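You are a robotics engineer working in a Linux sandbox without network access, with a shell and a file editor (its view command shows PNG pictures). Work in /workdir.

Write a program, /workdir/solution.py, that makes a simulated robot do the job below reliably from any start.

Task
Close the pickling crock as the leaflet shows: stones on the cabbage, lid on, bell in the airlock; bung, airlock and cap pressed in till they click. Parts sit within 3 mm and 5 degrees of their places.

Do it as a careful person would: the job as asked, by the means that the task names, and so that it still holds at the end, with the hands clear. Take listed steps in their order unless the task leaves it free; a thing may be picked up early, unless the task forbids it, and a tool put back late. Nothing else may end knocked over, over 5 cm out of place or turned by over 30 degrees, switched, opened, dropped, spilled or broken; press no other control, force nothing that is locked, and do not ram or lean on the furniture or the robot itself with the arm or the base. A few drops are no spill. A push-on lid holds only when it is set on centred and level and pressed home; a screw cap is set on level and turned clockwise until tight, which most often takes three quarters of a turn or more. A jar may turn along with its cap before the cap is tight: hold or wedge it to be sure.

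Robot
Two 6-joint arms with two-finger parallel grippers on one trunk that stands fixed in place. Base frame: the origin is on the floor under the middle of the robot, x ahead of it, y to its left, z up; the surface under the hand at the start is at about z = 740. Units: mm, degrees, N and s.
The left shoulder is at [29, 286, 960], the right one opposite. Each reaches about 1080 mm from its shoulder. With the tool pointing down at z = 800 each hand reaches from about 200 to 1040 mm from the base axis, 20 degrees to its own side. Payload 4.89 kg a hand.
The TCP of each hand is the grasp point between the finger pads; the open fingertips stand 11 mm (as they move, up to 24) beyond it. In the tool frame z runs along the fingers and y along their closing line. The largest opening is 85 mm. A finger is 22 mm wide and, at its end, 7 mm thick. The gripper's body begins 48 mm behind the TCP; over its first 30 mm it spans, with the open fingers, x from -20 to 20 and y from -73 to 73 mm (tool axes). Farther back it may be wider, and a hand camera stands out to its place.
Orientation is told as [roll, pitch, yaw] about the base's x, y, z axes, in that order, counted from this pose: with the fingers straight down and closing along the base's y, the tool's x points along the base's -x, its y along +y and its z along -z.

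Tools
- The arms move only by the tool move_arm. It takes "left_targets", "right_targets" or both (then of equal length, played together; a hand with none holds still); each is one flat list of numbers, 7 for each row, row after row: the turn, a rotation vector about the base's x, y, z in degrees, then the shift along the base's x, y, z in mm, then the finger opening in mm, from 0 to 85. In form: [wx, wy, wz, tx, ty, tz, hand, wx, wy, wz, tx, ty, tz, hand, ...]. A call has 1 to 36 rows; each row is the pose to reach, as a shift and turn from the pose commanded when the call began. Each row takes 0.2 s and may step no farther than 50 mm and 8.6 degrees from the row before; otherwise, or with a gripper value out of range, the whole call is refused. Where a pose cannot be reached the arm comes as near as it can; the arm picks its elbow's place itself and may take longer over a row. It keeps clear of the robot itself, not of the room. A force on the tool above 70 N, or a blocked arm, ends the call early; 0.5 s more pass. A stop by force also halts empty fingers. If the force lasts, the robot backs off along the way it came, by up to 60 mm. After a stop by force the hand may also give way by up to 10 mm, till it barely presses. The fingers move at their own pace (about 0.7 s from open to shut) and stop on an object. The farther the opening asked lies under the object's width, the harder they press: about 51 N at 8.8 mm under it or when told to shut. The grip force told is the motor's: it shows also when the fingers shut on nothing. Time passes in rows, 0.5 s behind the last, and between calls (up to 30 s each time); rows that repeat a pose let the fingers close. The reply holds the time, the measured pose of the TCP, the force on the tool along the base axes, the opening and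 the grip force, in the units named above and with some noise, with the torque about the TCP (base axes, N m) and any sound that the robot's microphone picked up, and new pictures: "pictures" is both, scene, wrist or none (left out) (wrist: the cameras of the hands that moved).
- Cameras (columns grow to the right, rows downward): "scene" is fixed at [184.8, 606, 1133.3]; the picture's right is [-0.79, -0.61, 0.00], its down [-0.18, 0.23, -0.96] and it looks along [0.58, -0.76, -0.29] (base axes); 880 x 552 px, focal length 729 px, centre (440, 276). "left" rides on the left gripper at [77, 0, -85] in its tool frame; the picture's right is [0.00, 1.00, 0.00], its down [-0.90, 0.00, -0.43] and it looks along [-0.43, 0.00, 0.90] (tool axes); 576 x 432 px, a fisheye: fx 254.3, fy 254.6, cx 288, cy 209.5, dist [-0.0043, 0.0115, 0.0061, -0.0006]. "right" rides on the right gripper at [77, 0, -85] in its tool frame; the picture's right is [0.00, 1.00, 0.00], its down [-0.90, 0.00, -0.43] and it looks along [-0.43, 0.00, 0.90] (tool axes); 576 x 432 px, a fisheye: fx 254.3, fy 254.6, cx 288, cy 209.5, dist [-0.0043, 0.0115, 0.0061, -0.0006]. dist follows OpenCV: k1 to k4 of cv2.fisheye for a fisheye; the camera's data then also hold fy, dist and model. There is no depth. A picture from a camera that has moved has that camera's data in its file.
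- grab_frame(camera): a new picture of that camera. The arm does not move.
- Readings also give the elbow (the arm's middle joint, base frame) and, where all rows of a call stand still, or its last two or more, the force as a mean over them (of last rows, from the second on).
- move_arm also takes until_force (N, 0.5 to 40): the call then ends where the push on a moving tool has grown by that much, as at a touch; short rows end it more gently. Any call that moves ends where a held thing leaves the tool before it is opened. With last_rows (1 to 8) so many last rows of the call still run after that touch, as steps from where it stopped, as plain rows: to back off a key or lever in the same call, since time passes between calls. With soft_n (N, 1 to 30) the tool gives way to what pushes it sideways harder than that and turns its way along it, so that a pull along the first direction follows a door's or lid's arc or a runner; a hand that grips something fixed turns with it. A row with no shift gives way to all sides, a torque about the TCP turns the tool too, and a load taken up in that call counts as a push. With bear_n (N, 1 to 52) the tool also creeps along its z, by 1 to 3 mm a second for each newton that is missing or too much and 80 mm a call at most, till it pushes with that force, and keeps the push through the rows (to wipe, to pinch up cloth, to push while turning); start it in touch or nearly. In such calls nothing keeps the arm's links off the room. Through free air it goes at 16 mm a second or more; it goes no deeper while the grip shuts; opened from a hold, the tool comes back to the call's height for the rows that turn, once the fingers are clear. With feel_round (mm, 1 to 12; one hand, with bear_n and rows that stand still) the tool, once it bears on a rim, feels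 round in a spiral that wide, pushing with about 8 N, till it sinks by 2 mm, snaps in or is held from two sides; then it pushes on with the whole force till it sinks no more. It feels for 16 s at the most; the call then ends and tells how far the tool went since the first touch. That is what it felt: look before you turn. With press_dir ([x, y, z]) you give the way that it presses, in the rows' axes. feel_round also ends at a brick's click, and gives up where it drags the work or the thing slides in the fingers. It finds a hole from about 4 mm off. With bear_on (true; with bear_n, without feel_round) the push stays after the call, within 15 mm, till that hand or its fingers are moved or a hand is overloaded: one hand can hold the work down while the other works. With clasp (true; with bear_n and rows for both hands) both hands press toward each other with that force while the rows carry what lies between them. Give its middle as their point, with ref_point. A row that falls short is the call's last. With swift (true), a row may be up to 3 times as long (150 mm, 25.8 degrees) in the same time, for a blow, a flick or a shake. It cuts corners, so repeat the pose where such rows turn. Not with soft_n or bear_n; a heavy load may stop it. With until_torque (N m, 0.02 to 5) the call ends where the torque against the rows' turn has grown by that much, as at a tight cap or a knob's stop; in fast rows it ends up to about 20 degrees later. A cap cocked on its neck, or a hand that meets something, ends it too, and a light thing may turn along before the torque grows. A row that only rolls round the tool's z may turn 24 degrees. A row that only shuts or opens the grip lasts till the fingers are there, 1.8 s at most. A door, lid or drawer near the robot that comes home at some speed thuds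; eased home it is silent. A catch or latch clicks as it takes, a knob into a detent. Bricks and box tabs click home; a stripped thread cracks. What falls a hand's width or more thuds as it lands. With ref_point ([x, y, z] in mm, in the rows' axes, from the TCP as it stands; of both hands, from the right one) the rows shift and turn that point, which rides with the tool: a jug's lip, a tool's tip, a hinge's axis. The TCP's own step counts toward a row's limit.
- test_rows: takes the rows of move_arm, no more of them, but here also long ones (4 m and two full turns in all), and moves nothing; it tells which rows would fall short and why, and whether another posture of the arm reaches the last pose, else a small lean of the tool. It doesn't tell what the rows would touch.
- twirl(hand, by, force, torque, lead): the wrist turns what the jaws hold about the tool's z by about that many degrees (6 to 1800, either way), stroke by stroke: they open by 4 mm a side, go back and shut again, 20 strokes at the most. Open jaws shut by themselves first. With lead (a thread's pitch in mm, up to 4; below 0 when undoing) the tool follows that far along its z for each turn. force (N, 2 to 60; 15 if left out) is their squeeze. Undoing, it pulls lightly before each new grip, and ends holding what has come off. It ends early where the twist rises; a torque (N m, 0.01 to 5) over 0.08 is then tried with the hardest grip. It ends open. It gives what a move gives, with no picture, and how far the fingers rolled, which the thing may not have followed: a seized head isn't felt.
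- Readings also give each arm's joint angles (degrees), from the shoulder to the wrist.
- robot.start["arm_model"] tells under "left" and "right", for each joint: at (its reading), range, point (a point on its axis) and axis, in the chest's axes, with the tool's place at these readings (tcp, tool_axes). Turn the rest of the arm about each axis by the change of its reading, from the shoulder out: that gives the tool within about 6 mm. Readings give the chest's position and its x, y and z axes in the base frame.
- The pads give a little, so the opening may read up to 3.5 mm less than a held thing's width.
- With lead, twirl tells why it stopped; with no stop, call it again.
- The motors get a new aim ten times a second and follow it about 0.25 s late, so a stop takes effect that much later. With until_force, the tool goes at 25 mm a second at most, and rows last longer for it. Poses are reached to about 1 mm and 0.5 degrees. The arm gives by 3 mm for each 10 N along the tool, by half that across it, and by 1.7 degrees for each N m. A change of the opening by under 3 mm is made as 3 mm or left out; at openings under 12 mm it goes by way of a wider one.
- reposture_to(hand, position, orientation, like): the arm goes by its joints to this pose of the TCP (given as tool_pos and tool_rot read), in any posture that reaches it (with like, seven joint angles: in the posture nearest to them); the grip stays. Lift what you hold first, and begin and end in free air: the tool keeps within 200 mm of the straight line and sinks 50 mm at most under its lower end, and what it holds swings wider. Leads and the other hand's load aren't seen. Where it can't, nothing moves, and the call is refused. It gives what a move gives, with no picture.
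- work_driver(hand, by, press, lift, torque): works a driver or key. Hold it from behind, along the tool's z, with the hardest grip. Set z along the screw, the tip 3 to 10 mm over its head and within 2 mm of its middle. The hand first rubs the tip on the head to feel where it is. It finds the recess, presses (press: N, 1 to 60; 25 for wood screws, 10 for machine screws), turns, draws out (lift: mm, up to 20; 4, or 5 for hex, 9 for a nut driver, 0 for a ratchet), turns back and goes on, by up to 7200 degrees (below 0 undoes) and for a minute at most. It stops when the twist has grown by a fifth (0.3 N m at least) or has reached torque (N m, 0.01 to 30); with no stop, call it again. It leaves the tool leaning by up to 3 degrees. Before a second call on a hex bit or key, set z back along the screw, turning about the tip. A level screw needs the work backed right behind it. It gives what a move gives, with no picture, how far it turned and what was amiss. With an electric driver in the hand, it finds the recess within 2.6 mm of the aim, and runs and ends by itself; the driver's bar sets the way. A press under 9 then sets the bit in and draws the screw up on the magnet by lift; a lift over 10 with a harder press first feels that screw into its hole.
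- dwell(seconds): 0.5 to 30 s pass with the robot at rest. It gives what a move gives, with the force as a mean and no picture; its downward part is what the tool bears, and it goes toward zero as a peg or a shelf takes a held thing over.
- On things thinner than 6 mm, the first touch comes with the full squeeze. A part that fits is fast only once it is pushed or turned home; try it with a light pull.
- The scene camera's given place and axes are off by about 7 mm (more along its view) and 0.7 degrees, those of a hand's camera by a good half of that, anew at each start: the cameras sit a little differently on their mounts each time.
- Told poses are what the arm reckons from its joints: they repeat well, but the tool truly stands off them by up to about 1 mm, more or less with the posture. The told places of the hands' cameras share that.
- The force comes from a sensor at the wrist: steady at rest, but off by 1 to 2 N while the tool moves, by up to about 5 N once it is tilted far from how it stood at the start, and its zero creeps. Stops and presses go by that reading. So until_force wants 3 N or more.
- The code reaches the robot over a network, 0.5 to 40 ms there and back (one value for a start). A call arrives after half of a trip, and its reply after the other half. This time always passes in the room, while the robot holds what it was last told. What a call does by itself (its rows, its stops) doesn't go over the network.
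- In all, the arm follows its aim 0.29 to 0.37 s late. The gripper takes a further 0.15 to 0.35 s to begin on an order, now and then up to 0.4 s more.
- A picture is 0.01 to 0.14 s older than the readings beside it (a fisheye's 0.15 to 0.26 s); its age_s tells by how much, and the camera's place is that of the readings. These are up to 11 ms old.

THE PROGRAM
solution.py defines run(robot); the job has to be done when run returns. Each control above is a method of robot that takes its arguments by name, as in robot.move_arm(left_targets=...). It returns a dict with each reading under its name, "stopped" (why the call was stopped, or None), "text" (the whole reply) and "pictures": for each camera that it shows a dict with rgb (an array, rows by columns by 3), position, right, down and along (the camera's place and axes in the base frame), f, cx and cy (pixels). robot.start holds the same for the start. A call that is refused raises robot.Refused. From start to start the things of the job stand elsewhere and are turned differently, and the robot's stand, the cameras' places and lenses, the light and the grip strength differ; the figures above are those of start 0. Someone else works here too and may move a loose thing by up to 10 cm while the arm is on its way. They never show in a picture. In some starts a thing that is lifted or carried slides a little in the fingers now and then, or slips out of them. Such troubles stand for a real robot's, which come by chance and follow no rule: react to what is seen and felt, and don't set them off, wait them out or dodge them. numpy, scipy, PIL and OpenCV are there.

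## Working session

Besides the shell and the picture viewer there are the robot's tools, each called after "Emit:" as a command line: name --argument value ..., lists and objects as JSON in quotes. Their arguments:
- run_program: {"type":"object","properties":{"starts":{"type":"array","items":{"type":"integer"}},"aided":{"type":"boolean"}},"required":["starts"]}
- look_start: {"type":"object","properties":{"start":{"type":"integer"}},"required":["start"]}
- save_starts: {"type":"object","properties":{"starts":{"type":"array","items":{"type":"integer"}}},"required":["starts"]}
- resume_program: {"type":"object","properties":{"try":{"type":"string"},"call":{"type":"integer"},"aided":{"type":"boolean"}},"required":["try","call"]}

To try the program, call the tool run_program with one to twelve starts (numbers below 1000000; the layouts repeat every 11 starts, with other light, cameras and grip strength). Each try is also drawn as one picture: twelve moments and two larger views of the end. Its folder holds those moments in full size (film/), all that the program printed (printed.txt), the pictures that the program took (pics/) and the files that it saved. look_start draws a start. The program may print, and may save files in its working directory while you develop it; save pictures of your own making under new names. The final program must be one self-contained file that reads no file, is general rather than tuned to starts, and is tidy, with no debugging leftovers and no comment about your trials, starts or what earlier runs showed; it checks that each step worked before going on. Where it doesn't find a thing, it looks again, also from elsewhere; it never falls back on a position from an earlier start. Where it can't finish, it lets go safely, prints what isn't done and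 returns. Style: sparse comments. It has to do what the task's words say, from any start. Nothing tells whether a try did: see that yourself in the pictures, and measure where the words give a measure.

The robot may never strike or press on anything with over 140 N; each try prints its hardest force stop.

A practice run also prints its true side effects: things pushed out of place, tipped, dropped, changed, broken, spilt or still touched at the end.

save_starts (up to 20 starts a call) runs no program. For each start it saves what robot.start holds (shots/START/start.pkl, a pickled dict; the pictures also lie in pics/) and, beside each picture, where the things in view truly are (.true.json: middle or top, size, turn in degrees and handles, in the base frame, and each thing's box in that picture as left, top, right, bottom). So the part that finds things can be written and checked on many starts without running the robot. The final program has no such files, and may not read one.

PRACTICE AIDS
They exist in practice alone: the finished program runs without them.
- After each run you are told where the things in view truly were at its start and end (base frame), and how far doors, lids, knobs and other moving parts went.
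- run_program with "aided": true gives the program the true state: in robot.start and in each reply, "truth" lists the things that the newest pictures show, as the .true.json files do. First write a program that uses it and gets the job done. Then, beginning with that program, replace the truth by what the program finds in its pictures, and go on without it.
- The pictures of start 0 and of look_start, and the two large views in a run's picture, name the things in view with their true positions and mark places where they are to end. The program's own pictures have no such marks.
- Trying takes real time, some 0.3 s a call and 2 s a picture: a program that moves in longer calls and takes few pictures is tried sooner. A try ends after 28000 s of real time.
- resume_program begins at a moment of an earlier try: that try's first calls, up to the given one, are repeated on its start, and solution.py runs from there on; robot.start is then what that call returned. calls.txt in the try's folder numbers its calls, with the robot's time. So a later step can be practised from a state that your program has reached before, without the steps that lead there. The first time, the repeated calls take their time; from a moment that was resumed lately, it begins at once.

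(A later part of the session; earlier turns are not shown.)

```bash
cd /workdir; cat src/a_shapes.py; cat build.sh; cat src/z_dev.py src/z_fault.py
```

```text
"""Closes the pickling crock: stones, lid, bung, airlock, bell and cap, in the leaflet's order.

Things are found by colour in the hand cameras and measured by fitting their outlines to the
pictures' edges. Poses are 4x4 matrices in the base frame; units are mm, degrees and N.
"""
from dataclasses import dataclass, field
from functools import lru_cache
from itertools import product

import cv2
import numpy as np
from numpy.linalg import inv, norm
from scipy.optimize import differential_evolution
from scipy.spatial.transform import Rotation

TABLE = 740.0
SEEN = 0.45     # the agreement of edges from which a thing counts as seen
UP = np.array([0.0, 0.0, 1.0])
FINGERS_DOWN = np.diag([-1.0, 1.0, -1.0])


class Retry(Exception):
    """A step went wrong in a way that a new look and a new try can mend."""


class GiveUp(Exception):
    """The job can't be finished."""


# ---------------------------------------------------------------- geometry

def unit(v):
    return v / (norm(v, axis=-1, keepdims=True) + 1e-12)


def wrap(angle):
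    return (angle + 180.0) % 360.0 - 180.0


def heading(v):
    return np.degrees(np.arctan2(v[1], v[0]))


def frame(axes=np.eye(3), origin=(0, 0, 0)):
    pose = np.eye(4)
    pose[:3, :3], pose[:3, 3] = axes, origin
    return pose


def shift(v):
    return frame(origin=v)


def raised(pose, dz):
    return shift(dz * UP) @ pose


def turn(rotvec, about=(0, 0, 0)):
    axes = Rotation.from_rotvec(np.array(rotvec, float), degrees=True).as_matrix()
    return frame(axes, about - axes @ np.array(about, float))


def spin(angle):
    return turn([0, 0, angle])


def apply(pose, points):
    return np.asarray(points, float) @ pose[:3, :3].T + pose[:3, 3]


def turn_between(a, b):
    return Rotation.from_matrix(b[:3, :3] @ a[:3, :3].T).as_rotvec(degrees=True)


def swing(a, b):
    """The least turn, as a rotation vector, that takes direction a to direction b."""
    axis = np.cross(a, b)
    return unit(axis) * np.degrees(np.arctan2(norm(axis), a @ b))


def tool_pose(position, angles):
    return frame(Rotation.from_euler('xyz', angles, degrees=True).as_matrix() @ FINGERS_DOWN, position)


def tool_angles(pose):
    return Rotation.from_matrix(pose[:3, :3] @ FINGERS_DOWN).as_euler('xyz', degrees=True)


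def aimed(point, in_tool, yaw, lean):
    """The tool pose that has a point at given tool coordinates; lean > 0 tips the fingers ahead."""
    return tool_pose(point, [0, -lean, yaw]) @ shift(-np.array(in_tool, float))


def ring(radius, z, count=48):
    a = np.arange(count) * 2 * np.pi / count
    return np.c_[radius * np.cos(a), radius * np.sin(a), np.full(count, float(z))]


def lathe(*profile):
    return np.vstack([ring(radius, z) for radius, z in profile])


def box(xs, ys, zs):
    return np.array([[x, y, z] for x in xs for y in ys for z in zs], float)


def wedge(front, back):
    return np.array([[x, y, z] for x, top in (front, back) for y in (-210, 210) for z in (0, top)], float)


def half_disc(*profile):
    arcs = []
    for radius, cut, z in profile:
        a = np.linspace(np.arcsin(cut / radius), np.pi - np.arcsin(cut / radius), 25)
        arcs.append(np.c_[radius * np.cos(a), radius * np.sin(a), np.full(25, float(z))])
    return np.vstack(arcs)


# ---------------------------------------------------------------- colours

def redness(c):
    return 6 * (c[..., 0] - c[..., 1]) / (c.sum(-1) + 30)


def warmth(c):
    return 4 * (c[..., 0] - c[..., 2]) / (c.sum(-1) + 30)


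def whiteness(c):
    return 2.5 * np.log(c.min(-1).clip(0) + 15)


def glassiness(c):
    return np.stack([whiteness(c), -4 * redness(c)])


def stoniness(c):
    return np.stack([redness(c), -darkness(c)])


def darkness(c):
    return -2.5 * np.log(c.mean(-1).clip(0) + 15)


def shading(c):
    return 2 * np.stack([darkness(c), -darkness(c)])


def hue_chroma(c):
    total = c.sum(-1) + 30
    red, yellow = (c[..., 0] - c[..., 1]) / total, (c[..., 1] - c[..., 2]) / total
    return np.degrees(np.arctan2(yellow, red)), np.hypot(red, yellow)


def within(x, low, high, soft):
    return np.clip(np.minimum(x - low, high - x) / soft + 1, 0, 1)


# ---------------------------------------------------------------- the things

@dataclass(eq=False)
class Kind:
    """A shape of convex parts; its origin is in the middle of its foot and z is its axis."""
    name: str
    parts: list
    tint: object                # grows across the outline, from outside in
    colours: list               # ranges of hue and chroma; none for a white thing
    face: float                 # height of the face that shows most from above
    hole: tuple = None          # radius and height of its mouth, and how vague that edge is
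    stripe: tuple = None        # radius, low and high edge of a dark line round it
    plain: bool = True          # of one colour all over
    round: bool = True
    rests: tuple = (0,)         # the tilts at which it stays on a level surface, the usual one first
    pinch: tuple = (0, 0, 0)    # where the pads best hold it
    floor: float = 0            # the height on it that the fingertips stay above
    width: float = 0
    seat: float = 0             # height of its foot over the table in the closed crock
    entry: float = 0            # height of the mouth that it goes into
    play: float = 2.5           # how far from its seat it may be seen to sit
    clicks: bool = False

    def __post_init__(self):
        self.points = np.vstack(self.parts)
        self.middle = (self.points.min(0) + self.points.max(0)) / 2
        self.height = self.points[:, 2].max()
        self.radius = norm((self.points - self.middle)[:, :2], axis=1).max()


CROCK = Kind('crock', [lathe((83.1, 1), (88.1, 112.7), (86, 115))], whiteness,
             [(72, 110, 0.05, 0.3), (8, 28, 0.11, 0.26)], 114, hole=(75.9, 112.9, 1.3), plain=False)
LEAFLET = Kind('leaflet', [wedge((x, 2 * x), (x + 22, 2 * x + 44)) for x in range(0, 132, 22)], whiteness,
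               [], 0, plain=False, round=False)
HOLDER = Kind('holder', [box((-34.8, 34.8), (-34.8, 34.8), (0, 27.7))], redness,
              [(22, 40, 0.1, 0.24)], 26, hole=(5.6, 28, 0.7), round=False)
STONE = Kind('stone', [half_disc((71.8, 3.1, 0), (72.1, 2.8, 14.9), (71.1, 3.8, 16)),
                       box((-18, 18), (26, 38.5), (16, 33.5))], stoniness,
             [(6, 29, 0.09, 0.26)], 15, round=False,
             pinch=(0, 32.3, 27), floor=17, width=14, seat=68, entry=115)
HANDLE = Kind('stone', STONE.parts[1:], shading, [], 33, plain=False, round=False)
LID = Kind('lid', [lathe((87.8, 8), (88, 18)), lathe((23, 18), (23, 38)), lathe((72, 0), (74, 8))], warmth,
           [(42, 66, 0.09, 0.24)], 18, hole=(12.3, 36.4, 1),
           pinch=(0, 0, 30), floor=19, width=46, seat=107, entry=115, play=6)
BUNG = Kind('bung', [lathe((16.8, 14.3), (16.9, 24.2), (16.5, 25)), lathe((9.8, 0), (12, 14))], redness,
            [(16, 42, 0.19, 0.5)], 23, hole=(5, 23.6, 1), rests=(0, 65, 90, 180),
            pinch=(0, 0, 21), floor=14, width=34, seat=131, entry=145, clicks=True)
AIRLOCK = Kind('airlock', [lathe((18.1, 22.6), (18.1, 84.6)), lathe((3, 0), (4, 5), (4, 23))], glassiness,
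               [], 70, stripe=(18, 51.1, 52.7), plain=False, rests=(90, 180),
               pinch=(0, 0, 54), floor=32, width=36, seat=133.6, entry=156, clicks=True)
BELL = Kind('bell', [lathe((12, 0), (12.1, 48.8), (9.5, 51.9))], whiteness,
            [], 46, rests=(0, 90, 180),
            pinch=(0, 0, 46), floor=38.5, width=24, seat=160, entry=218, play=5)
BELL_TOP = Kind('bell', [lathe((12.1, 48.4), (9.5, 51.9))], whiteness, [], 52)
CAP = Kind('cap', [lathe((21, 0), (21.5, 9), (21.2, 11.4), (18, 12))], redness,
           [(-10, 10, 0.24, 0.8)], 10, rests=(0, 90, 180),
           pinch=(0, 0, 7), floor=0, width=43, seat=210, entry=218, clicks=True)


@dataclass(eq=False)
class Thing:
    kind: Kind
    pose: np.ndarray = None
    askew: bool = False         # it leans on something
    balked: list = field(default_factory=list)      # tool poses from which taking it has failed
    clicked: bool = False
    done: bool = False

    @property
    def middle(self):
        return apply(self.pose, self.kind.middle)

    @property
    def parts(self):
        return [apply(self.pose, part) for part in self.kind.parts]

    @property
    def foot(self):
        return apply(self.pose, self.kind.points)[:, 2].min()

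    @property
    def top(self):
        return apply(self.pose, self.kind.points)[:, 2].max()

    @property
    def tilt(self):
        return np.degrees(np.arccos(np.clip(self.pose[2, 2], -1, 1)))

    @property
    def rest(self):
        return min((0, *self.kind.rests), key=lambda tilt: abs(tilt - self.tilt))

    @property
    def overturned(self):
        return self.kind is STONE and self.tilt > 75


def resting(kind, tilt, place, yaw=0):
    """The pose at a tilt, from upright (0) to upside down (180), with its middle over a place."""
    pose = spin(yaw) @ turn([0, tilt, 0] if kind.round else [tilt, 0, 0]) @ shift(-kind.middle)
    return shift(place) @ raised(pose, -apply(pose, kind.points)[:, 2].min())


# ---------------------------------------------------------------- the hand

CAMERA_MOUNT = frame(np.array([[0, 1, 0], [-0.902, 0, -0.4317], [-0.4317, 0, 0.902]]).T, [77, 0, -85])
PAD_HALF = 11.0


def fingertip(opening):
    """How far the fingertips stand beyond the TCP."""
    return np.sqrt(57.5 ** 2 - (opening / 2 - 5.7) ** 2) - 33


def hand_boxes(opening):
    """Fingers, links and body as the low and high corners of boxes in the tool frame."""
    tip, half = fingertip(opening), opening / 2
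    finger = [(PAD_HALF, half, half + 8, tip - 38, tip), (PAD_HALF, half, half + 15, tip - 38, tip - 17),
              (14, half, half + 22, tip - 40, tip - 28), (18, half + 2, half + 33, tip - 58, tip - 38),
              (20, half / 2 + 5, max(half + 33, 66), -95, tip - 56)]
    boxes = [[[-x, min(s * a, s * b), back], [x, max(s * a, s * b), front]]
             for s in (1, -1) for x, a, b, back, front in finger]
    return np.array(boxes + [[[-30, -38, -140], [30, 38, -62]]])


@lru_cache(maxsize=64)
def hand_points(opening):
    """A cloud that fills the hand with its camera and its cable box."""
    extras = [[[40, -22, -125], [100, 22, -68]], [[-58, -40, -200], [45, 40, -85]]]
    clouds = []
    for low, high in list(hand_boxes(opening)) + extras:
        step = 8 if high[2] > -40 else 16
        clouds.append(box(*[np.linspace(a, b, int((b - a) / step) + 2) for a, b in zip(low, high)]))
    return np.vstack(clouds)

#!/bin/bash
# build.sh [final | fault 'TIMES dict' SALT]
cd /workdir/src; cat a_shapes.py b_vision.py c_arm.py d_job.py > ../core.py
if [ "$1" = final ]; then cp ../core.py ../solution.py; else cat ../core.py z_dev.py > ../solution.py; fi
if [ "$1" = fault ]; then echo "TIMES = $2; SALT = ${3:-0}" >> ../solution.py; cat z_fault.py >> ../solution.py; fi
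python3 -m py_compile ../solution.py


# ---- development shim
import pickle as _pk, time as _time, traceback as _tb, sys as _sys
_NAMES = {'crock': 'pickling crock', 'stone': 'pickling stone', 'lid': 'oak lid', 'bung': 'bored bung', 'airlock': 'airlock', 'bell': 'float bell', 'cap': 'airlock cap', 'holder': 'airlock holder', 'leaflet': 'leaflet'}
_S = {'truth': [], 'clock': 0, 'n': 0, 'tr': {}}
def _say(*a): print('%3d %5.1f' % (_S['n'], _S['clock']), *a)
class _Rec:
    def __init__(s, robot):
        s.r = robot; s.start = robot.start; s.Refused = robot.Refused; s.log = []
    def __getattr__(s, name):
        def call(**kw):
            r = getattr(s.r, name)(**kw); _S['n'] += 1
            s.log.append((name, kw, {k: ({c: dict(p, rgb=None) for c, p in v.items()} if k == 'pictures' else v) for k, v in r.items()}))
            _S['clock'] = r.get('clock', _S['clock'])
            if name == 'grab_frame': _S['truth'] = r.get('truth') or []
            if name == 'move_arm':
                odd = [l for l in r['text'].split('\n') if not l.startswith(('clock', 'left_', 'right_', 'chest', 'left j', 'right j', 'stopped'))]
                st = r['stopped']
                if odd or (st and 'as was asked' not in st): _say('   !!', (st or '')[:200], [o[:160] for o in odd])
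            return r
        return call
def _err(thing):
    if thing.pose is None: return 'none'
    T = [t for t in _S['truth'] if t['name'] == _NAMES[thing.kind.name]]
    s = '%s %s t%.1f' % (thing.kind.name, thing.middle.round(1).tolist(), thing.tilt)
    if T:
        t = min(T, key=lambda t: norm(thing.middle - t['centre']))
        s += ' err %s T%s' % ((thing.middle - t['centre']).round(1).tolist(), t['tilt'])
        if thing.kind is STONE: s += ' dyaw %.1f' % wrap(heading(thing.pose[:3, 0]) - t['yaw'])
    return s
def _trace(owner, name, fmt):
    f = getattr(owner, name)
    def g(*a, **k):
        t = _time.process_time(); r = f(*a, **k)
        m = fmt(r, *a, **k)
        if m: _say(name, m, '(%.1fs)' % (_time.process_time() - t) if _time.process_time() - t > 1.5 else '')
        return r
    setattr(owner, name, staticmethod(g) if isinstance(vars(owner).get(name), staticmethod) else g)
_me = _sys.modules.get(__name__)
_fit = fit
def fit(*a, **k):
    r = _fit(*a, **k); _S.setdefault('q', []).append(round(float(r[1]), 2)); return r
def _q(n=1): return 'q%s' % _S.get('q', [])[-n:]
def _mv(m): return '%s %s cost %.1f open %.0f place %s %s' % (m.arm.name, 'final' if m.final else 'RELAY', m.cost, m.opening, (m.goal @ inv(m.hold))[:3, 3].round().tolist(), tool_angles(m.goal @ inv(m.hold)).round().tolist())
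_trace(Job, 'plan', lambda r, s, t: '%s pick %s %s' % (t.kind.name, tool_angles(t.pose @ inv(r.hold)).round().tolist(), _mv(r)) if r else 'NO PLAN')
_trace(Job, 'identify', lambda r, s, t, v: '%s q%.2f' % (_err(t), agreement(t, best_views(t, v, 2), s.blockers(t)) if t.pose is not None else 0))
_trace(Job, 'examine', lambda r, s, t, place, *a: 'at %s: %s q%.2f %s' % (place[:2].round(), _err(r[0]), r[1], 'ASKEW' * r[0].askew) if r[0] else 'nothing')
_trace(Job, 'refresh', lambda r, s, t, *a, **k: '%s %s %s' % (r, _err(t), _q()))
_trace(Job, 'calibrate', lambda r, s, arm, v: '%s %s %s' % (arm.name, (arm.mount - CAMERA_MOUNT)[:3, 3].round(1), turn_between(CAMERA_MOUNT, arm.mount).round(2)))
_trace(Job, 'check_hold', lambda r, s, arm, v: '%s %s w%.1f' % (_err(arm.load), _q(2), arm.opening))
_trace(Job, 'pick', lambda r, s, t, m: 'w%.1f f%.0f F%s' % (m.arm.opening, m.arm.read('finger_force'), m.arm.force))
_trace(Job, 'inspect', lambda r, s, t, arm: '%s off %s' % (r, (t.middle - apply(s.seat_near(t, t.pose), t.kind.middle)).round(1)))
_trace(Job, 'seen_in_seat', lambda r, s, t, v: '%s %s %s' % (r, _err(t), _q()))
_trace(Arm, 'press', lambda r, arm, most: '%s F%s z%.1f' % (r, arm.force, arm.tool[2, 3]))
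_trace(Arm, 'lower', lambda r, arm, *a, **k: '%s F%s foot-seat %s' % (bool(r), arm.force, '%.1f' % (arm.load.pose[2, 3] - TABLE - arm.load.kind.seat) if arm.load else ''))
def _loud(f):
    def g(*a):
        try: return f(*a)
        except (GiveUp, Retry): raise
        except Exception: print(_tb.format_exc()); raise
    return g
Job.work = _loud(Job.work); Job.withdraw = _loud(Job.withdraw)
_run = run
def run(robot):
    rec = _Rec(robot)
    import io, contextlib
    buf = io.StringIO()
    try:
        with contextlib.redirect_stdout(buf): _run(rec)
    except Exception: _tb.print_exc(file=buf)
    finally:
        if type(robot).__name__ == 'Replay': print(buf.getvalue())
        else:
            open('log.txt', 'w').write(buf.getvalue())
            print('\n'.join(l for l in buf.getvalue().split('\n') if l and (not l[:3].strip().isdigit() or '!!' in l and 'snap' not in l)))
        if type(robot).__name__ != 'Replay': _pk.dump((dict(robot.start, pictures={}), rec.log), open('rec.pkl', 'wb'))

# ---- practice only: the fingers open on the way, once for each thing
_follow = Arm.follow
def _faulty(self, poses, **options):
    t = self.load
    if 'rng' not in _S: _S['rng'] = np.random.default_rng(int(abs(sum(self.robot.start['left_tool_pos']) * 1000 + self.robot.start['right_tool_pos'][0] * 77)) + SALT); _S['dropped'] = []
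    if t and _sys._getframe(1).f_code.co_name == 'travel' and _S['dropped'].count(t) < TIMES.get(t.kind.name, 0) and len(poses) >= 6:
        _S['dropped'].append(t)
        run = np.cumsum([norm((b - a)[:3, 3]) for a, b in zip([self.tool] + poses, poses)])
        k = int(np.clip(np.searchsorted(run, _S['rng'].uniform(50, 280)), 2, min(len(poses) - 1, 30)))
        start = self.tool; poses = (poses + [poses[-1]] * 3)[:k + 3]
        rows = [[*turn_between(start, p), *(p - start)[:3, 3], 0 if i < k else min(self.opening + 30, 85)] for i, p in enumerate(poses)]
        if max(norm(r[:3]) for r in rows) < 170:
            self.readings = self.robot.move_arm(**{self.name + '_targets': [float(x) for r in rows for x in r]})
            t.pose = self.tool @ self.hold
            self.command([np.r_[0, 0, 0, 0, 0, 0]] * 3)
            _say('INJECTED', t.kind.name, 'row', k, t.middle.round())
            return 'let the held thing go'
    return _follow(self, poses, **options)
Arm.follow = _faulty
```

```bash
cd /workdir; cat src/b_vision.py
```

```text
# ---------------------------------------------------------------- seeing

class View:
    """A picture of a hand's fisheye camera."""

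    def __init__(self, arm, picture):
        self.arm, self.tool, self.opening = arm, arm.tool, arm.opening
        self.raw = cv2.GaussianBlur(np.asarray(picture['rgb'], np.float32), (0, 0), 0.7)
        self.focal = np.array([picture['f'], picture['fy']])
        self.centre = np.array([picture['cx'], picture['cy']])
        self.dist = picture['dist']

    @property
    def pose(self):
        return self.tool @ self.arm.mount

    @property
    def eye(self):
        return self.pose[:3, 3]

    def project(self, points):
        pose, k = self.pose, self.dist
        q = (points - pose[:3, 3]) @ pose[:3, :3]
        r = np.hypot(q[..., 0], q[..., 1]) + 1e-9
        angle = np.arctan2(r, q[..., 2])
        a2 = angle * angle
        scale = angle * (1 + a2 * (k[0] + a2 * (k[1] + a2 * (k[2] + a2 * k[3])))) / r
        return q[..., :2] * scale[..., None] * self.focal + self.centre

    def colours(self, pixels, how=cv2.INTER_LINEAR):
        pixels = pixels.astype(np.float32)
        return cv2.remap(self.raw, pixels[..., 0], pixels[..., 1], how) * self.arm.balance

    def sees(self, points, margin=1.5):
        """Which points lie in the picture and aren't behind the hand."""
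        pixels = self.project(points)
        inside = (norm(pixels - self.centre, axis=1) < 272) & (pixels[:, 1] > 4) & (pixels[:, 1] < len(self.raw) - 5)
        eye, boxes = self.arm.mount[:3, 3], hand_boxes(self.opening)
        ray = (apply(inv(self.tool), points) - eye)[:, None] + 1e-9
        a, b = (boxes[:, 0] - margin - eye) / ray, (boxes[:, 1] + margin - eye) / ray
        enter, leave = np.minimum(a, b).max(-1), np.maximum(a, b).min(-1)
        return inside & ~((enter < leave) & (enter < 1) & (leave > 0)).any(1)


def cone(vertices, eye):
    """The outline of a convex body as seen from the eye: its corners and its sides' outward normals."""
    rays = vertices - eye
    ahead = unit(unit(rays).mean(0))
    across = unit(np.cross(ahead, [0.31, 0.93, 0.17]))
    flat = rays @ np.c_[across, np.cross(ahead, across)] / np.maximum(rays @ ahead, 1)[:, None]
    corners = vertices[cv2.convexHull((100 * flat).astype(np.float32), returnPoints=False)[:, 0]]
    normals = unit(np.cross(np.roll(corners, -1, 0) - corners, corners - eye))
    return corners, normals * np.sign((normals * (corners - corners.mean(0))).sum())


def beyond(points, eye, normals):
    """How far points lie outside a cone of sight."""
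    return ((points - eye) @ normals.T).max(1)


def trace(bodies, eye, step):
    """Points and outward normals on the outline of a group of convex bodies."""
    cones = [cone(body, eye) for body in bodies]
    points, normals = [], []
    for i, (corners, sides) in enumerate(cones):
        edges = np.roll(corners, -1, 0) - corners
        run = np.r_[0, np.cumsum(norm(np.cross(edges, unit(corners - eye)), axis=1))]
        at = np.arange(step / 2, run[-1], step)
        k = np.searchsorted(run, at) - 1
        spots = corners[k] + edges[k] * ((at - run[k]) / np.diff(run)[k])[:, None]
        keep = np.ones(len(spots), bool)
        for _, other in cones[:i] + cones[i + 1:]:
            keep &= beyond(spots, eye, other) > 0.8
        points.append(spots[keep])
        normals.append(sides[k][keep])
    return np.vstack(points), np.vstack(normals)


def outlines(thing, eye):
    """A thing's edges as seen from the eye: points, outward normals, tint and vagueness in mm."""
    kind, axis = thing.kind, thing.pose[:3, 2]
    yield *trace(thing.parts, eye, np.clip(kind.radius / 12, 1.6, 4.5)), kind.tint, 0.5
    if kind.hole and axis @ unit(eye - apply(thing.pose, [0, 0, kind.hole[1]])) > 0.3:
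        radius, z, vague = kind.hole
        yield *trace([apply(thing.pose, ring(radius, z))], eye, np.clip(radius / 5, 1.8, 7)), darkness, vague
    if kind.stripe:
        radius, low, high = kind.stripe
        sides = ring(1, 0) @ thing.pose[:3, :3].T
        for z, sign in ((low, -1), (high, 1)):
            points = apply(thing.pose, ring(radius, z))
            rays = unit(eye - points)
            normals = unit(np.cross(np.cross(axis, sides), rays))
            near = (rays * sides).sum(1) > 0.3
            yield points[near], (sign * np.sign(normals @ axis)[:, None] * normals)[near], darkness, 0.5


def in_sight(view, thing, points, blockers):
    """Which points of a thing the view shows."""
    eye, keep = view.eye, view.sees(points)
    for other in blockers:
        if other.kind is CROCK and norm((other.middle - thing.middle)[:2]) < CROCK.radius:
            mouth = cone(apply(other.pose, ring(*CROCK.hole[:2])), eye)[1]
            keep &= (points[:, 2] > other.top) | (beyond(points, eye, mouth) < -3)
        elif norm(other.middle - eye) < norm(thing.middle - eye):
            for part in other.parts:
                keep &= beyond(points, eye, cone(part, eye)[1]) > 4
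    return keep


def nearest_edges(view, points, normals, tint, vague, reach):
    """For each outline point: the offset of the picture's edge, its weight, and its gradient.

    Offsets are counted in tolerances, which cover a pixel and the edge's own vagueness.
    """
    pixels = view.project(points)
    slopes = np.stack([view.project(points + 0.1 * axis) - pixels for axis in np.eye(3)], -1) / 0.1
    tangent = np.einsum('nij,nj->ni', slopes, np.cross(normals, unit(points - view.eye)))
    outward = unit(tangent[:, ::-1] * [1, -1])
    outward *= np.sign(np.einsum('ni,nij,nj->n', outward, slopes, normals))[:, None]
    gradient = np.einsum('ni,nij->nj', outward, slopes)
    tolerance = np.hypot(1.1, vague * norm(gradient, axis=1))
    reach = np.ceil(reach + np.median(tolerance) - 1.3)
    steps = np.arange(-reach - 2, reach + 2.01, 0.5)
    profile = view.colours(pixels[:, None] + steps[:, None] * outward[:, None], cv2.INTER_CUBIC)
    change = norm(profile[:, 4:-2] - profile[:, 2:-4], axis=-1)
    level = tint(profile).reshape(-1, *profile.shape[:2])
    strength = change * np.clip(level[..., :-6] - level[..., 6:], 0, 1).max(0)
    peak = (change[:, 1:-1] >= change[:, :-2]) & (change[:, 1:-1] >= change[:, 2:])
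    strength, steps = strength[:, 1:-1] * peak, steps[4:-4]
    row, k = np.arange(len(points)), (np.sqrt(strength) * (1 - 0.6 * (steps / reach) ** 2)).argmax(1)
    a, b, c = change[row, k], change[row, k + 1], change[row, k + 2]
    offset = steps[k] + 0.25 * np.clip((a - c) / (a - 2 * b + c - 1e-6), -1, 1)
    return offset / tolerance, np.clip(strength[row, k] / 2 - 0.2, 0, 1), gradient / tolerance[:, None]


def match(view, thing, reach, blockers=()):
    """Points on the thing's visible edges, their offsets, weights and gradients."""
    found = [(np.zeros((0, 3)), np.zeros(0), np.zeros(0), np.zeros((0, 3)))]
    for points, normals, tint, vague in outlines(thing, view.eye):
        keep = in_sight(view, thing, points, blockers) if len(points) else np.zeros(0, bool)
        if keep.any():
            found.append((points[keep], *nearest_edges(view, points[keep], normals[keep], tint, vague, reach)))
    return [np.concatenate(column) for column in zip(*found)]


def robust(offset, weight, reach):
    return weight / (1 + (offset / max(reach / 4.5, 0.55)) ** 2) ** 2


def motion_rows(points, gradient, centre, axes):
    """How the edges move with shifts along and turns (degrees) about the axes through a centre."""
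    return np.c_[gradient @ axes, np.radians(np.cross(points - centre, gradient) @ axes)]


def colour_share(thing, views, blockers):
    """The share of the thing's inside that shows its colour."""
    shares = [np.zeros(0)]
    for view in views:
        rim = trace(thing.parts[:1], view.eye, thing.kind.radius / 6)[0]
        points = np.vstack([rim.mean(0) + scale * (rim - rim.mean(0)) for scale in (0.55, 0.8)])
        points = points[in_sight(view, thing, points, blockers)]
        if len(points):
            hue, chroma = hue_chroma(view.colours(view.project(points)[None])[0])
            low, high, faint, _ = thing.kind.colours[0] if thing.kind.colours else (0, 0, 0, 0)
            shares.append((low - 12 < hue) & (hue < high + 12) & (chroma > 0.55 * faint) if faint else chroma < 0.09)
    return np.concatenate(shares).sum() / max(sum(map(len, shares)), 1)


def agreement(thing, views, blockers=()):
    """The share of the thing's visible edges that the pictures bear out."""
    found = [match(view, thing, 2.5, blockers) for view in views]
    good = sum((weight * (abs(offset) < 1)).sum() for _, offset, weight, _ in found)
    coloured = min(colour_share(thing, views, blockers) / 0.7, 1) if thing.kind.plain else 1
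    return coloured * good / max(sum(len(offset) for _, offset, _, _ in found), 30)


def fit(thing, views, spread, reach=8.0, axes=np.eye(3), centre=None, blockers=()):
    """The thing moved onto the pictures' edges, and their agreement.

    spread tells how far it may well be off: three shifts and three turns, along and about the axes.
    """
    fitted = Thing(thing.kind, thing.pose, thing.askew)
    centre = thing.middle if centre is None else centre
    stiffness = np.diag(1 / np.maximum(spread, 1e-3) ** 2)
    total = np.zeros(6)
    for span in np.geomspace(reach, 2.5, 6).tolist() + [2.5]:
        normal, right = stiffness.copy(), -stiffness @ total
        for view in views:
            points, offset, weight, gradient = match(view, fitted, span, blockers)
            rows = motion_rows(points, gradient, centre + axes @ total[:3], axes)
            weighted = rows.T * robust(offset, weight, span) * 40 / max(len(points), 40)
            normal += weighted @ rows
            right += weighted @ offset
        total += np.linalg.solve(normal, right)
        fitted.pose = shift(axes @ total[:3]) @ turn(axes @ total[3:], centre) @ thing.pose
    return fitted, agreement(fitted, views, blockers)


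def slide(thing, views, reach, blockers=(), spread=20):
    """Fits a thing that can only move along what it rests on."""
    if thing.askew:
        return fit(thing, views, [spread, spread, 3, 3, 3, spread], reach, blockers=blockers)
    turns = not thing.kind.round or thing.rest % 180 > 0
    fitted, agree = fit(thing, views, [spread, spread, 1.5, 0, 0, spread * turns], reach, blockers=blockers)
    fitted.pose[2, 3] = thing.pose[2, 3]
    return fitted, agree


def fit_askew(thing, views, blockers):
    """The best fit of a thing that may lean on others."""
    tips = [np.zeros(3)] + [turn([0, 0, yaw])[:3, 0] * 18 for yaw in range(0, 360, 60)]
    starts = [Thing(thing.kind, turn(tip, thing.middle) @ thing.pose, askew=True) for tip in tips]
    spread = np.array([15, 15, 15, 12, 12, 15])
    rough = [fit(start, views, spread, 18, blockers=blockers)[0] for start in starts]
    best, agree = max((fit(start, views, spread, 10, blockers=blockers) for start in rough), key=lambda each: each[1])
    if best.kind is STONE and agreement(Thing(HANDLE, best.pose), views, blockers) < 0.25:
        best.pose = best.pose @ turn([0, 180, 0], [0, 0, 8])
    return best, agree


def calibrate(arm, views, things):
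    """Refines where the camera sits on the hand, along with the places of the things it saw."""
    stiffness = 1 / np.r_[[5.0] * 3, [0.7] * 3, np.tile([30.0] * 3, len(things))] ** 2
    total = np.zeros(len(stiffness))
    for reach in (18, 14, 10, 7, 5, 4, 3, 2.5, 2.5, 2.5):
        normal, right = np.diag(stiffness), -stiffness * total
        for view in views:
            for i, thing in enumerate(things):
                points, offset, weight, gradient = match(view, thing, reach)
                if (weight * (abs(offset) < reach / 2.5)).sum() < 0.45 * len(offset) and reach < 8:
                    continue
                rows = np.zeros((len(points), len(total)))
                rows[:, :6] = -motion_rows(points, gradient, view.eye, view.pose[:3, :3])
                rows[:, 6 + 3 * i:9 + 3 * i] = motion_rows(points, gradient, thing.middle, np.eye(3))[:, [0, 1, 5]]
                weighted = rows.T * robust(offset, weight, reach)
                normal += weighted @ rows
                right += weighted @ offset
        step = np.linalg.solve(normal, right)
        total += step
        arm.mount = arm.mount @ shift(step[:3]) @ turn(step[3:6])
        for thing, (x, y, yaw) in zip(things, step[6:].reshape(-1, 3)):
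            thing.pose = shift([x, y, 0]) @ turn([0, 0, yaw], thing.middle) @ thing.pose


class Plan:
    """A grid over the work area, as seen from above."""
    CELL = 2.5
    CORNER = np.array([100.0, -1000.0])
    SHAPE = (480, 800)

    @classmethod
    def cells(cls, points):
        return np.clip(np.rint((points[..., :2] - cls.CORNER) / cls.CELL).astype(int), 0, np.array(cls.SHAPE) - 1)

    @classmethod
    def points(cls, z, stride=1):
        index = np.stack(np.meshgrid(*[np.arange(0, n, stride) for n in cls.SHAPE], indexing='ij'), -1)
        return np.dstack([cls.CORNER + (index + (stride - 1) / 2) * cls.CELL, np.full(index.shape[:2], z)])

    @classmethod
    def paint(cls, grid, points, value):
        cv2.fillConvexPoly(grid, cv2.convexHull(cls.cells(points)[:, ::-1].astype(np.int32)), float(value))

    @classmethod
    def enlarge(cls, coarse):
        return cv2.resize(coarse.astype(np.float32), cls.SHAPE[::-1], interpolation=cv2.INTER_LINEAR)

    @staticmethod
    def disc(radius):
        size = 2 * int(round(radius / Plan.CELL)) + 1
        return cv2.getStructuringElement(cv2.MORPH_ELLIPSE, (size, size))


def from_above(view, z):
    """The picture laid on a level plane, and how well it shows each cell."""
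    coarse = Plan.points(z, 4)
    pixels = Plan.enlarge(view.project(coarse))
    seen = view.sees(coarse.reshape(-1, 3), 4).reshape(coarse.shape[:2])
    distance = norm(coarse - view.eye, axis=-1)
    weight = seen * (distance < 850) * (np.clip(view.eye[2] - z, 0, None) / distance) ** 3 * (400 / distance) ** 2
    return view.colours(pixels), Plan.enlarge(weight)


def table_colour(views):
    samples = []
    for view in views:
        picture, weight = from_above(view, TABLE)
        samples.append(picture[::4, ::4][weight[::4, ::4] > 0.4 * weight.max()])
    return np.median(np.vstack(samples), 0)


def likeness(kind, picture, grey):
    """How much each cell has the kind's colour; with no kind, that of the bare table."""
    hue, chroma = hue_chroma(picture)
    if kind is LEAFLET:
        return np.clip(4 * np.log((picture.max(-1).clip(0) + 15) / (grey + 15)) - 0.6, 0, 1)
    if kind and kind.colours:
        return np.max([within(hue, a, b, 7) * within(chroma, c, d, 0.04) for a, b, c, d in kind.colours], 0)
    if kind is None:
        return within(chroma, 0, 0.045, 0.03) * within(picture.mean(-1), 40, 225, 25)
    light = picture.min(-1).clip(0, 255)
    around = Plan.enlarge(cv2.medianBlur(light[2::4, 2::4].astype(np.uint8), 11))
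    return np.clip(np.log((light + 15) / (around + 15)) / 0.2, 0, 1) * within(chroma, 0, 0.08, 0.04)


def evidence(kind, views, z):
    total, weights = np.zeros(Plan.SHAPE, np.float32), np.full(Plan.SHAPE, 0.003, np.float32)
    for view in views:
        picture, weight = from_above(view, z)
        total += weight * likeness(kind, picture, view.arm.grey)
        weights += weight
    return total / weights


def footprint(kind, pose):
    """Kernels that average over a thing's plan and over a band around it."""
    def plan(parts):
        grid = np.zeros((2 * size + 1, 2 * size + 1), np.uint8)
        for part in parts:
            cells = np.rint(apply(pose, part)[:, 1::-1] / Plan.CELL + size).astype(np.int32)
            cv2.fillConvexPoly(grid, cv2.convexHull(cells), 1)
        return grid

    size = int(norm(kind.points - kind.middle, axis=1).max() / Plan.CELL) + 8
    mask = plan([ring(76, 0)] if kind is CROCK else kind.parts)
    band = cv2.dilate(mask, Plan.disc(16)) - cv2.dilate(mask, Plan.disc(4))
    telling = plan([box((-30, 20), (-240, 240), [0])]) if kind is LEAFLET else 1
    return [(kernel / kernel.sum()).astype(np.float32) for kernel in (mask * telling, band * telling)]


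def guesses(kind, views, tilt, level, allowed, count):
    """The resting poses whose plans best fit the colours, each with its score."""
    height = Thing(kind, resting(kind, tilt, [0, 0, 0])).middle[2] if tilt else kind.face
    colour = evidence(kind, views, TABLE + level + height)
    yaws = [0] if kind.round and tilt % 180 == 0 else range(-30, 31, 2) if kind is LEAFLET else range(0, 360, 15)
    best, best_yaw = np.full(Plan.SHAPE, -1, np.float32), np.zeros(Plan.SHAPE)
    for yaw in yaws:
        inside, band = footprint(kind, resting(kind, tilt, [0, 0, 0], yaw))
        score = cv2.filter2D(colour, -1, inside - 0.8 * band)
        best_yaw[score > best] = yaw
        best = np.maximum(best, score)
    best *= allowed
    found = []
    while len(found) < count and best.max() > 0.2:
        i, j = np.unravel_index(best.argmax(), Plan.SHAPE)
        place = np.r_[Plan.CORNER + Plan.CELL * np.array([i, j]), TABLE + level]
        found.append((Thing(kind, resting(kind, tilt, place, best_yaw[i, j])), best[i, j]))
        cv2.circle(best, (int(j), int(i)), int(max(kind.radius, 30) / Plan.CELL), 0, -1)
    return found


def best_views(thing, views, count):
    def worth(view):
        return view.sees(apply(thing.pose, thing.kind.points)).mean() ** 3 / norm(thing.middle - view.eye)
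    return sorted(views, key=worth, reverse=True)[:count]


def search(kind, views, rests, blockers):
    """Things of a kind that the pictures may show, with their agreements, the likeliest first.

    rests tells how it may rest: each a tilt, a level and the cells allowed.
    """
    found = []
    for tilt, level, allowed in rests:
        for guess, colour in guesses(kind, views, tilt, level, allowed, 1 if level else 3):
            chosen = best_views(guess, views, 2 if all(view.arm.calibrated for view in views) else 1)
            reach = np.clip(2500 / norm(guess.middle - chosen[0].eye), 6, 16)
            for yaw in (0, 180) if tilt % 180 else (0,):
                start = Thing(kind, turn([0, 0, yaw], guess.middle) @ guess.pose)
                thing, agree = slide(start, chosen, reach, blockers)
                found.append((agree + 0.3 * colour - 0.06 * (tilt == 180), thing, agree))
    return [(thing, agree) for _, thing, agree in sorted(found, key=lambda each: -each[0])]



def by_silhouette(kind, views, place):
    """The thing, however tilted, whose silhouettes best cover its colour near a place."""
    def pose(x):
        return shift(x[:3]) @ turn([x[3], x[4], 0]) @ spin(x[5]) @ shift(-kind.middle)

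    def loss(x):
        points, total = apply(pose(x), kind.parts[0][::2]), 0.0
        for view, gain in zip(views, gains):
            outline = cv2.convexHull(np.rint(view.project(points) * 16 / 3).astype(np.int32))
            total -= np.vdot(cv2.fillConvexPoly(np.zeros_like(gain), outline, 1, shift=4), gain)
        return total + 100 * max(TABLE - points[:, 2].min(), 0)

    pictures = [view.raw[::3, ::3] * view.arm.balance for view in views]
    gains = [((2 * likeness(kind, picture, None) - 1) * (picture.max(-1) > 40)).astype(np.float32)
             for picture in pictures]
    bounds = [(place[0] - 120, place[0] + 120), (place[1] - 120, place[1] + 120), (TABLE, TABLE + 170),
              (-70, 70), (-70, 70), (-180, 180)]
    return Thing(kind, pose(differential_evolution(loss, bounds, maxiter=70, popsize=12, seed=0, polish=False).x))
```

```bash
cd /workdir; sed -n 1,380p src/d_job.py
```

```text
# ---------------------------------------------------------------- choosing grasps

@dataclass
class Move:
    """An arm takes a thing, holding it at a pose in the tool frame, and brings it to a goal."""
    cost: float
    arm: Arm
    hold: np.ndarray
    opening: float
    goal: np.ndarray = None
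    final: bool = True


@lru_cache(maxsize=None)
def pad_place(kind, angle, tilts, clear):
    """Where the fingertips best sit, from the pinch point, and how long a line the pads then hold.

    The fingers point at an angle to the thing's axis, and clear what it rests on at each of the tilts.
    """
    across, _, along = tool_pose([0, 0, 0], [0, -angle, 0])[:3, :3].T
    tips = box(np.arange(-24, 24, 0.5), [0], np.arange(-24, 24, 0.5))
    for tilt in np.radians(tilts):
        up = np.array([-np.sign(angle) * np.sin(tilt), 0, np.cos(tilt)])
        level = (kind.points @ up).min() if tilt else kind.floor
        tips = tips[(tips + kind.pinch) @ up - PAD_HALF * abs(across @ up) >= level + clear]
    if not len(tips):
        return None, 0
    line = box([0], [0], np.arange(kind.floor + 0.5, kind.height) - kind.pinch[2])[:, None] - tips
    behind, aside = -line @ along, abs(line @ across)
    held = (np.clip((PAD_HALF - aside) / 5, 0, 1) * np.clip(behind / 3, 0, 1) * (behind < 24)).sum(0)
    best = (np.minimum(held, 18) - 0.15 * norm(tips - 10 * along, axis=1)).argmax()
    return tips[best], held[best]


def grasps(thing, goal_tilt):
    """Ways to pinch a thing that is to be put at a tilt: its pose in the tool frame, the width held, a cost."""
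    kind, rest = thing.kind, thing.rest
    if rest % 180:
        down = heading(-thing.pose[2, :3])
        ways = [(down + back, sway, tilt) for back, tilt in ((0, rest), (180, -rest)) for sway in (0, -12, 12, -22, 22)]
    else:
        ways = [(roll, 0, rest) for roll in range(0, 360, 15 if kind.round else 90)]
    for roll, sway, tilt in ways:
        endwise = not kind.round and roll % 180 > 0
        width = 38 if endwise else kind.width
        dip = (width / 2 + 11) * abs(np.sin(np.radians(sway)))
        for lean in (-55, -48, -40, -30, -15, 0, 15, 30, 38) if rest else (0, 8, 16, 24, 32):
            angle = wrap(lean + tilt)
            for clear, extra in ((1.8, 0), (9, 2))[:1 + (kind is AIRLOCK and not sway)]:
                tip, held = pad_place(kind, angle, (rest, goal_tilt), clear + dip)
                if held > 4:
                    tool = shift(kind.pinch) @ spin(roll + sway) @ aimed(tip, [0, 0, fingertip(width)], 0, angle)
                    awkward = 3 * endwise + (sway / 8) ** 2 + (lean / 22) ** 2 * (not rest)
                    yield inv(tool), width, extra + awkward + 0.7 * max(7 - held, 0)


def edge_grasps(stone):
    """Ways to pinch an overturned stone by its raised edge."""
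    edge, pitch = (61, 90) if stone.pose[2, 1] > 0 else (13, -90)
    for roll, veer in product((0, 180), (0, -15, 15, -30, 30)):
        tool = shift([0, edge, 8]) @ spin(veer) @ turn([pitch, 0, 0]) @ spin(roll) @ shift([0, 0, -fingertip(16)])
        yield inv(tool), 16, abs(veer) / 10


def stance_cost(arm, tool, cloud, heights, rise):
    """The cost of a hand's pose for reach and for room; None where it can't be taken."""
    if tool[2, 2] > -0.4:
        return None
    low, high = arm.posture(tool), arm.posture(raised(tool, rise))
    if not low or not high:
        return None
    body = np.vstack([apply(tool, cloud), low[1]])
    if heights.gap(body, 0) < 0.5 or low[1][:, 2].min() < TABLE + 25:
        return None
    tight = sum(cost for margin, cost in ((3, 8), (10, 4), (22, 1.5)) if heights.gap(body, margin) < 0.5)
    return max(low[0], high[0]) + tight


def hover(thing, tool, opening):
    """The tool pose from which the hand looks at a thing, drawn back from its grasp till it is clear."""
    back = UP - tool[:3, 1] * tool[2, 1]
    rise = thing.top + 14 - apply(tool, hand_points(opening))[:, 2].min()
    return shift(back * rise / back[2]) @ tool


def pickups(thing, goal_tilt, arms, heights):
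    moves = []
    for hold, width, cost in edge_grasps(thing) if thing.overturned else grasps(thing, goal_tilt):
        tool = thing.pose @ inv(hold)
        cost += 6 * sum(norm((tool - old)[:3, 3]) < 25 and norm(turn_between(tool, old)) < 25 for old in thing.balked)
        for arm in arms:
            ways = []
            for play, extra in ((22, 0), (12, 1.5), (7, 4)):
                stance = stance_cost(arm, tool, hand_points(width + play), heights, 50)
                if stance is not None:
                    ways.append(Move(cost + extra + stance, arm, hold, width + play))
                    if stance < 1.5:
                        break
            moves += sorted(ways, key=lambda move: move.cost)[:1]
    return sorted(moves, key=lambda move: move.cost)


def cheapest(picks, goals, heights, rise):
    """The cheapest pairing of a pickup with a goal; goals are (pose, cost), and seats cost nothing."""
    best = None
    for pick in picks:
        if best and pick.cost >= best.cost:
            break
        cloud = hand_points(pick.opening)
        for goal, extra in goals:
            if abs(goal[2, 2]) < 0.5:
                goal = goal @ spin(heading(-goal[2, :3]) - heading(pick.hold[2, :3]))
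            tool = goal @ inv(pick.hold)
            stance = stance_cost(pick.arm, tool, cloud, heights, rise)
            if stance is None:
                continue
            cost = pick.cost + extra + stance + 2 * (1 + tool[2, 2]) + 3 * (tool[2, 0] > 0.3) * (extra == 0)
            if not best or cost < best.cost:
                best = Move(cost, pick.arm, pick.hold, pick.opening, goal, final=extra == 0)
    return best


# ---------------------------------------------------------------- the job

class Job:
    def __init__(self, robot):
        self.arms = [Arm(robot, name, robot.start) for name in ('left', 'right')]
        self.crock, self.leaflet, self.holder, self.lid = Thing(CROCK), Thing(LEAFLET), Thing(HOLDER), Thing(LID)
        self.stones = [Thing(STONE), Thing(STONE)]
        self.steps = self.stones + [self.lid] + [Thing(kind) for kind in (BUNG, AIRLOCK, BELL, CAP)]
        self.things = [self.leaflet, self.crock, self.lid] + self.stones + [self.holder] + self.steps[3:]
        self.table = np.ones(Plan.SHAPE, np.float32)
        self.bare = np.zeros(Plan.SHAPE, np.float32)

    def others(self, *left_out):
        return [thing for thing in self.things if thing.pose is not None and thing not in left_out]

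    def nearest_arm(self, place):
        return min(self.arms, key=lambda arm: norm((arm.base - place)[:2]))

    def go(self, arm, goal):
        for other in self.arms:
            in_the_way = (other.tool[1, 3] - goal[1, 3]) * other.side < 620
            if other is not arm and in_the_way and norm((other.tool - other.home)[:3, 3]) > 30:
                self.go(other, other.home)
        stopped = arm.travel(goal, Heights(self.others(arm.load)))
        if stopped:
            raise Retry(f'the {arm.name} arm {stopped}')

    def look_at(self, arm, point, yaw, lean, distance, gap):
        """A picture of a point, taken with the hand a gap above everything."""
        pose = arm.in_reach(aimed(point, [15, 0, distance], arm.bearing(point) + yaw, lean))
        lack = gap - Heights(self.others()).gap(arm.body(pose, hand_points(85)), 35)
        arm.grip = 85.0
        self.go(arm, arm.in_reach(raised(pose, max(lack, 0))))
        return arm.look()

    # ------------------------------------------------------------ finding

    def overview(self, nearer=False):
        """Pictures of the whole table from both hands."""
        spots = [(640, 130, 15), (560, -160, 15), (760, -30, 22)]
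        if nearer:
            spots = [(x, y, 10) for y, xs in ((230, (540, 780)), (-20, (800, 560)), (-290, (560, 780))) for x in xs]
        views = []
        for arm in self.arms:
            arm.grip = 85.0
            for x, y, lean in spots:
                place = [arm.base[0] + x - 40, arm.base[1] + (y - 110 * (arm.side > 0)) * arm.side, TABLE + 330]
                self.go(arm, arm.in_reach(tool_pose(place, [0, -lean, 0])))
                views.append(arm.look())
            if arm is self.arms[0]:
                self.go(arm, arm.home)
        return views

    def map_table(self, views):
        """Keeps which cells are bare table, and which belong to the table at all."""
        self.bare = evidence(None, views, TABLE)
        grey = cv2.morphologyEx((self.bare > 0.5).astype(np.uint8), cv2.MORPH_OPEN, Plan.disc(40))
        outline = max(cv2.findContours(grey, cv2.RETR_EXTERNAL, cv2.CHAIN_APPROX_SIMPLE)[0], key=cv2.contourArea)
        self.table = cv2.fillConvexPoly(np.zeros(Plan.SHAPE, np.float32), cv2.convexHull(outline), 1)

    def rests(self, thing, fallen):
        """Where and how a thing can rest: tilt, level and the cells allowed."""
        def around(other, radius):
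            return norm(Plan.points(0)[..., :2] - other.middle[:2], axis=-1) < radius

        kind, free = thing.kind, self.table.copy()
        for other in self.others(thing):
            for part in other.parts * int(other.foot < TABLE + 10):
                Plan.paint(free, part, 0)
        tilts = kind.rests if fallen else kind.rests[:1]
        rests = [(tilt, 0, free) for tilt in tilts]
        if kind is AIRLOCK and self.holder.pose is not None:
            rests.append((0, HOLDER.height - 22, around(self.holder, 12)))
        if fallen and thing in self.steps and self.crock.pose is not None:
            hidden = [self.crock] + self.stones if self.lid.done else []
            supports = [other for other in self.others(thing, *hidden) if other.kind.colours and other.tilt < 20]
            for other in supports:
                level, radius = other.foot - TABLE + other.kind.face, other.kind.radius + kind.radius / 2
                rests += [(tilt, level, around(other, radius)) for tilt in tilts]
            rests += [(0, STONE.seat, around(self.crock, 60))] * (kind is STONE)
        return rests

    def blockers(self, thing):
        return [other for other in self.others(thing) if other is self.crock and thing.kind is not LEAFLET]

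    def identify(self, thing, views):
        found = search(thing.kind, views, self.rests(thing, False), self.blockers(thing))
        least = {LEAFLET: 0.25, CROCK: 0.35}.get(thing.kind, SEEN + 0.05)
        thing.pose = next((seen.pose for seen, agree in found if agree > least), None)

    def survey(self):
        views = self.overview()
        for arm in self.arms:
            colour = table_colour([view for view in views if view.arm is arm])
            arm.grey, arm.balance = colour.mean(), (colour.mean() / colour).astype(np.float32)
        self.map_table(views)
        for thing in self.things[:6]:
            self.identify(thing, views)
        for arm in reversed(self.arms):
            self.calibrate(arm, [view for view in views if view.arm is arm])
        for thing in self.things:
            thing.pose = None
        for thing in self.things:
            self.identify(thing, views)
        for thing in self.things:
            if thing.pose is None and thing not in (self.leaflet, self.holder):
                self.relocate(thing)

    def calibrate(self, arm, wide_views):
        """Looks at one thing from several sides to learn where the camera sits."""
        marks = [thing for thing in self.others() if thing.kind in (LID, STONE, HOLDER)]
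        marks.sort(key=lambda thing: norm((thing.middle - arm.base)[:2]) - 120 * (thing.kind is LID))
        for mark in marks[:3]:
            views = [self.look_at(arm, mark.middle, *way, 25)
                     for way in ((-60, 0, 130), (0, 28, 130), (60, 0, 130), (0, 0, 210))]
            arm.mount = CAMERA_MOUNT
            near = [Thing(thing.kind, thing.pose) for thing in marks if norm(thing.middle - mark.middle) < 450]
            calibrate(arm, views + wide_views, near)
            closest = min(near, key=lambda thing: norm(thing.middle - mark.middle))
            if min(agreement(closest, [view]) for view in views) > 0.6:
                arm.calibrated = True
                return
        raise GiveUp(f'the {arm.name} camera could not be calibrated')

    def examine(self, thing, place, rests, yaw):
        """The likeliest sighting of a thing in close pictures of a place, and its agreement."""
        def ranked(sightings):
            new = [(seen, agree * (1 if norm((seen.middle - place)[:2]) < 150 else 0.5)) for seen, agree in sightings
                   if all(norm(seen.middle - other.middle) > 14 for other in self.others(thing))]
            return sorted(new, key=lambda each: 0.12 * each[0].askew + 0.06 * (each[0].tilt > 170) - each[1])

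        arm, point, blockers = self.nearest_arm(place), np.r_[place[:2], TABLE + 30], self.blockers(thing)
        views = [self.look_at(arm, point, yaw + side, lean, 170, 70) for side, lean in ((-55, 0), (0, 25), (55, 0))]
        found = search(thing.kind, views, rests, blockers)
        if thing in self.steps and not thing.done and all(agree < 0.8 for _, agree in ranked(found)):
            starts = [seen for seen, _ in ranked(found)[:3]]
            starts += [by_silhouette(thing.kind, views, place)] if thing.kind.colours else []
            found += [fit_askew(start, views, blockers) for start in starts]
        return next(iter(ranked(found)), (None, 0))

    def locate(self, thing, rests):
        """Looks for a thing round its last place, then all over the table; each lead is seen from close by."""
        for stage, yaw in enumerate((0, 20, -20)):
            leads, looked = self.others(*(other for other in self.things if other is not thing)), []
            if stage:
                found = search(thing.kind, self.overview(nearer=stage == 2), rests, self.blockers(thing))
                leads = [seen for seen, _ in found]
            while leads and len(looked) < 4:
                place = leads.pop(0).middle
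                if all(norm((place - old)[:2]) > 60 for old in looked):
                    looked.append(place)
                    seen, agree = self.examine(thing, place, rests, yaw)
                    if agree > SEEN + 0.1 and norm((seen.middle - place)[:2]) <= 80:
                        return seen
                    leads = [seen] * int(agree > 0.3) + leads
        raise GiveUp(f'the {thing.kind.name} was not found')

    def relocate(self, thing):
        seen = self.locate(thing, self.rests(thing, True))
        thing.pose, thing.askew = seen.pose, seen.askew

    def refresh(self, thing, view, reach=10.0):
        """Measures a resting thing anew; False if it isn't where it was."""
        blockers = [view.arm.load] if view.arm.load else []
        if thing.kind is not CROCK and thing.foot < self.crock.top - 20:
            blockers.append(self.crock)
        if thing.kind is LID:
            blockers += [other for other in self.built() if other.kind.seat > LID.seat]
        fitted, agree = slide(thing, [view], reach, blockers)
        if norm(fitted.middle - thing.middle) > 3:
            fitted, agree = slide(fitted, [view], reach, blockers)
        if agree > SEEN:
            thing.pose = fitted.pose
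        return agree > SEEN

    def base(self):
        return self.lid if self.lid.done else self.crock

    def built(self):
        return [thing for thing in self.others() if thing.done or thing is self.crock]

    def refresh_base(self, view):
        """Measures the crock, by its lid once that is on; False if it isn't where it was."""
        base = Thing(self.base().kind, self.base().pose)
        found = self.refresh(base, view)
        if found:
            self.move_built(base)
        return found

    def move_built(self, base):
        way = shift((base.middle - self.base().middle) * [1, 1, 0])
        for thing in self.built():
            thing.pose = way @ thing.pose

    def view_crock(self, arm):
        """A picture of the crock from above; it is looked for if it has been moved."""
        for _ in range(3):
            base = self.base()
            top = np.r_[base.middle[:2], max(thing.top for thing in self.built())]
            poses = [aimed(top, [25, 0, 100], arm.bearing(top) - 8, lean) for lean in (0, 10, 20, 30)]
            arm.grip = 85.0
            self.go(arm, next((pose for pose in poses if arm.posture(pose)), arm.in_reach(poses[-1])))
            view = arm.look()
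            if self.refresh_base(view):
                return view
            self.move_built(self.locate(base, [(0, base.kind.seat, self.table)]))
        raise GiveUp('the crock was not found')

    def seen_in_seat(self, thing, view):
        """Whether a thing shows at or near its seat; it keeps the pose in which it was seen."""
        kind = thing.kind
        seat = Thing(BELL_TOP if kind is BELL else kind, self.seat_near(thing, thing.pose))
        seen, agree = slide(seat, [view], 8, [self.crock] * (kind is STONE), 4)
        if agree > SEEN + 0.1:
            thing.pose, thing.askew = seen.pose, False
        return agree > SEEN + 0.1

    def sits_well(self, thing):
        seat = self.seat_near(thing, thing.pose)
        off = norm(thing.middle - apply(seat, thing.kind.middle))
        return off < thing.kind.play and norm(turn_between(seat, thing.pose)) < 3.5

    # ------------------------------------------------------------ planning

    def seats(self, thing):
        """The poses that a thing may have in the closed crock."""
        place = shift(np.r_[self.base().pose[:2, 3], TABLE + thing.kind.seat])
        for other in self.stones:
            if thing.kind is STONE and other is not thing and other.done:
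                return [place @ spin(heading(other.pose[:3, 0]) + 180)]
        return [place @ spin(yaw) for yaw in range(0, 360, 15)]

    def seat_near(self, thing, pose):
        """The seat that is turned most like a pose."""
        seats = self.seats(thing)
        if len(seats) == 1:
            return seats[0]
        return frame((turn(swing(pose[:3, 2], UP)) @ pose)[:3, :3], seats[0][:3, 3])

    def room(self, heights, allowed=True):
        """How far each cell is from any thing and from the table's edge."""
        free = ((heights.maps[0] <= TABLE) & (self.table > 0) & allowed).astype(np.uint8)
        return cv2.distanceTransform(cv2.morphologyEx(free, cv2.MORPH_CLOSE, Plan.disc(5)), cv2.DIST_L2, 3) * Plan.CELL

    def spots(self, thing, heights):
        """Bare places on the table that both arms reach, the handiest first."""
        room = self.room(heights, self.bare > 0.6)[2::4, 2::4] - thing.kind.radius
        places = Plan.points(TABLE, 4)
        far = np.max([norm((places - arm.base)[..., :2], axis=-1) for arm in self.arms], 0)
        worth = np.minimum(room, 110) - 0.6 * np.maximum(far - 700, 0) - 0.05 * norm(places - thing.middle, axis=-1)
        worth[(room < 25) | (far > 880)] = -np.inf
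        spots = []
        while len(spots) < 3 and np.isfinite(worth.max()):
            spots.append(places[np.unravel_index(worth.argmax(), worth.shape)])
            worth[norm(places - spots[-1], axis=-1) < 90] = -np.inf
        return spots
```

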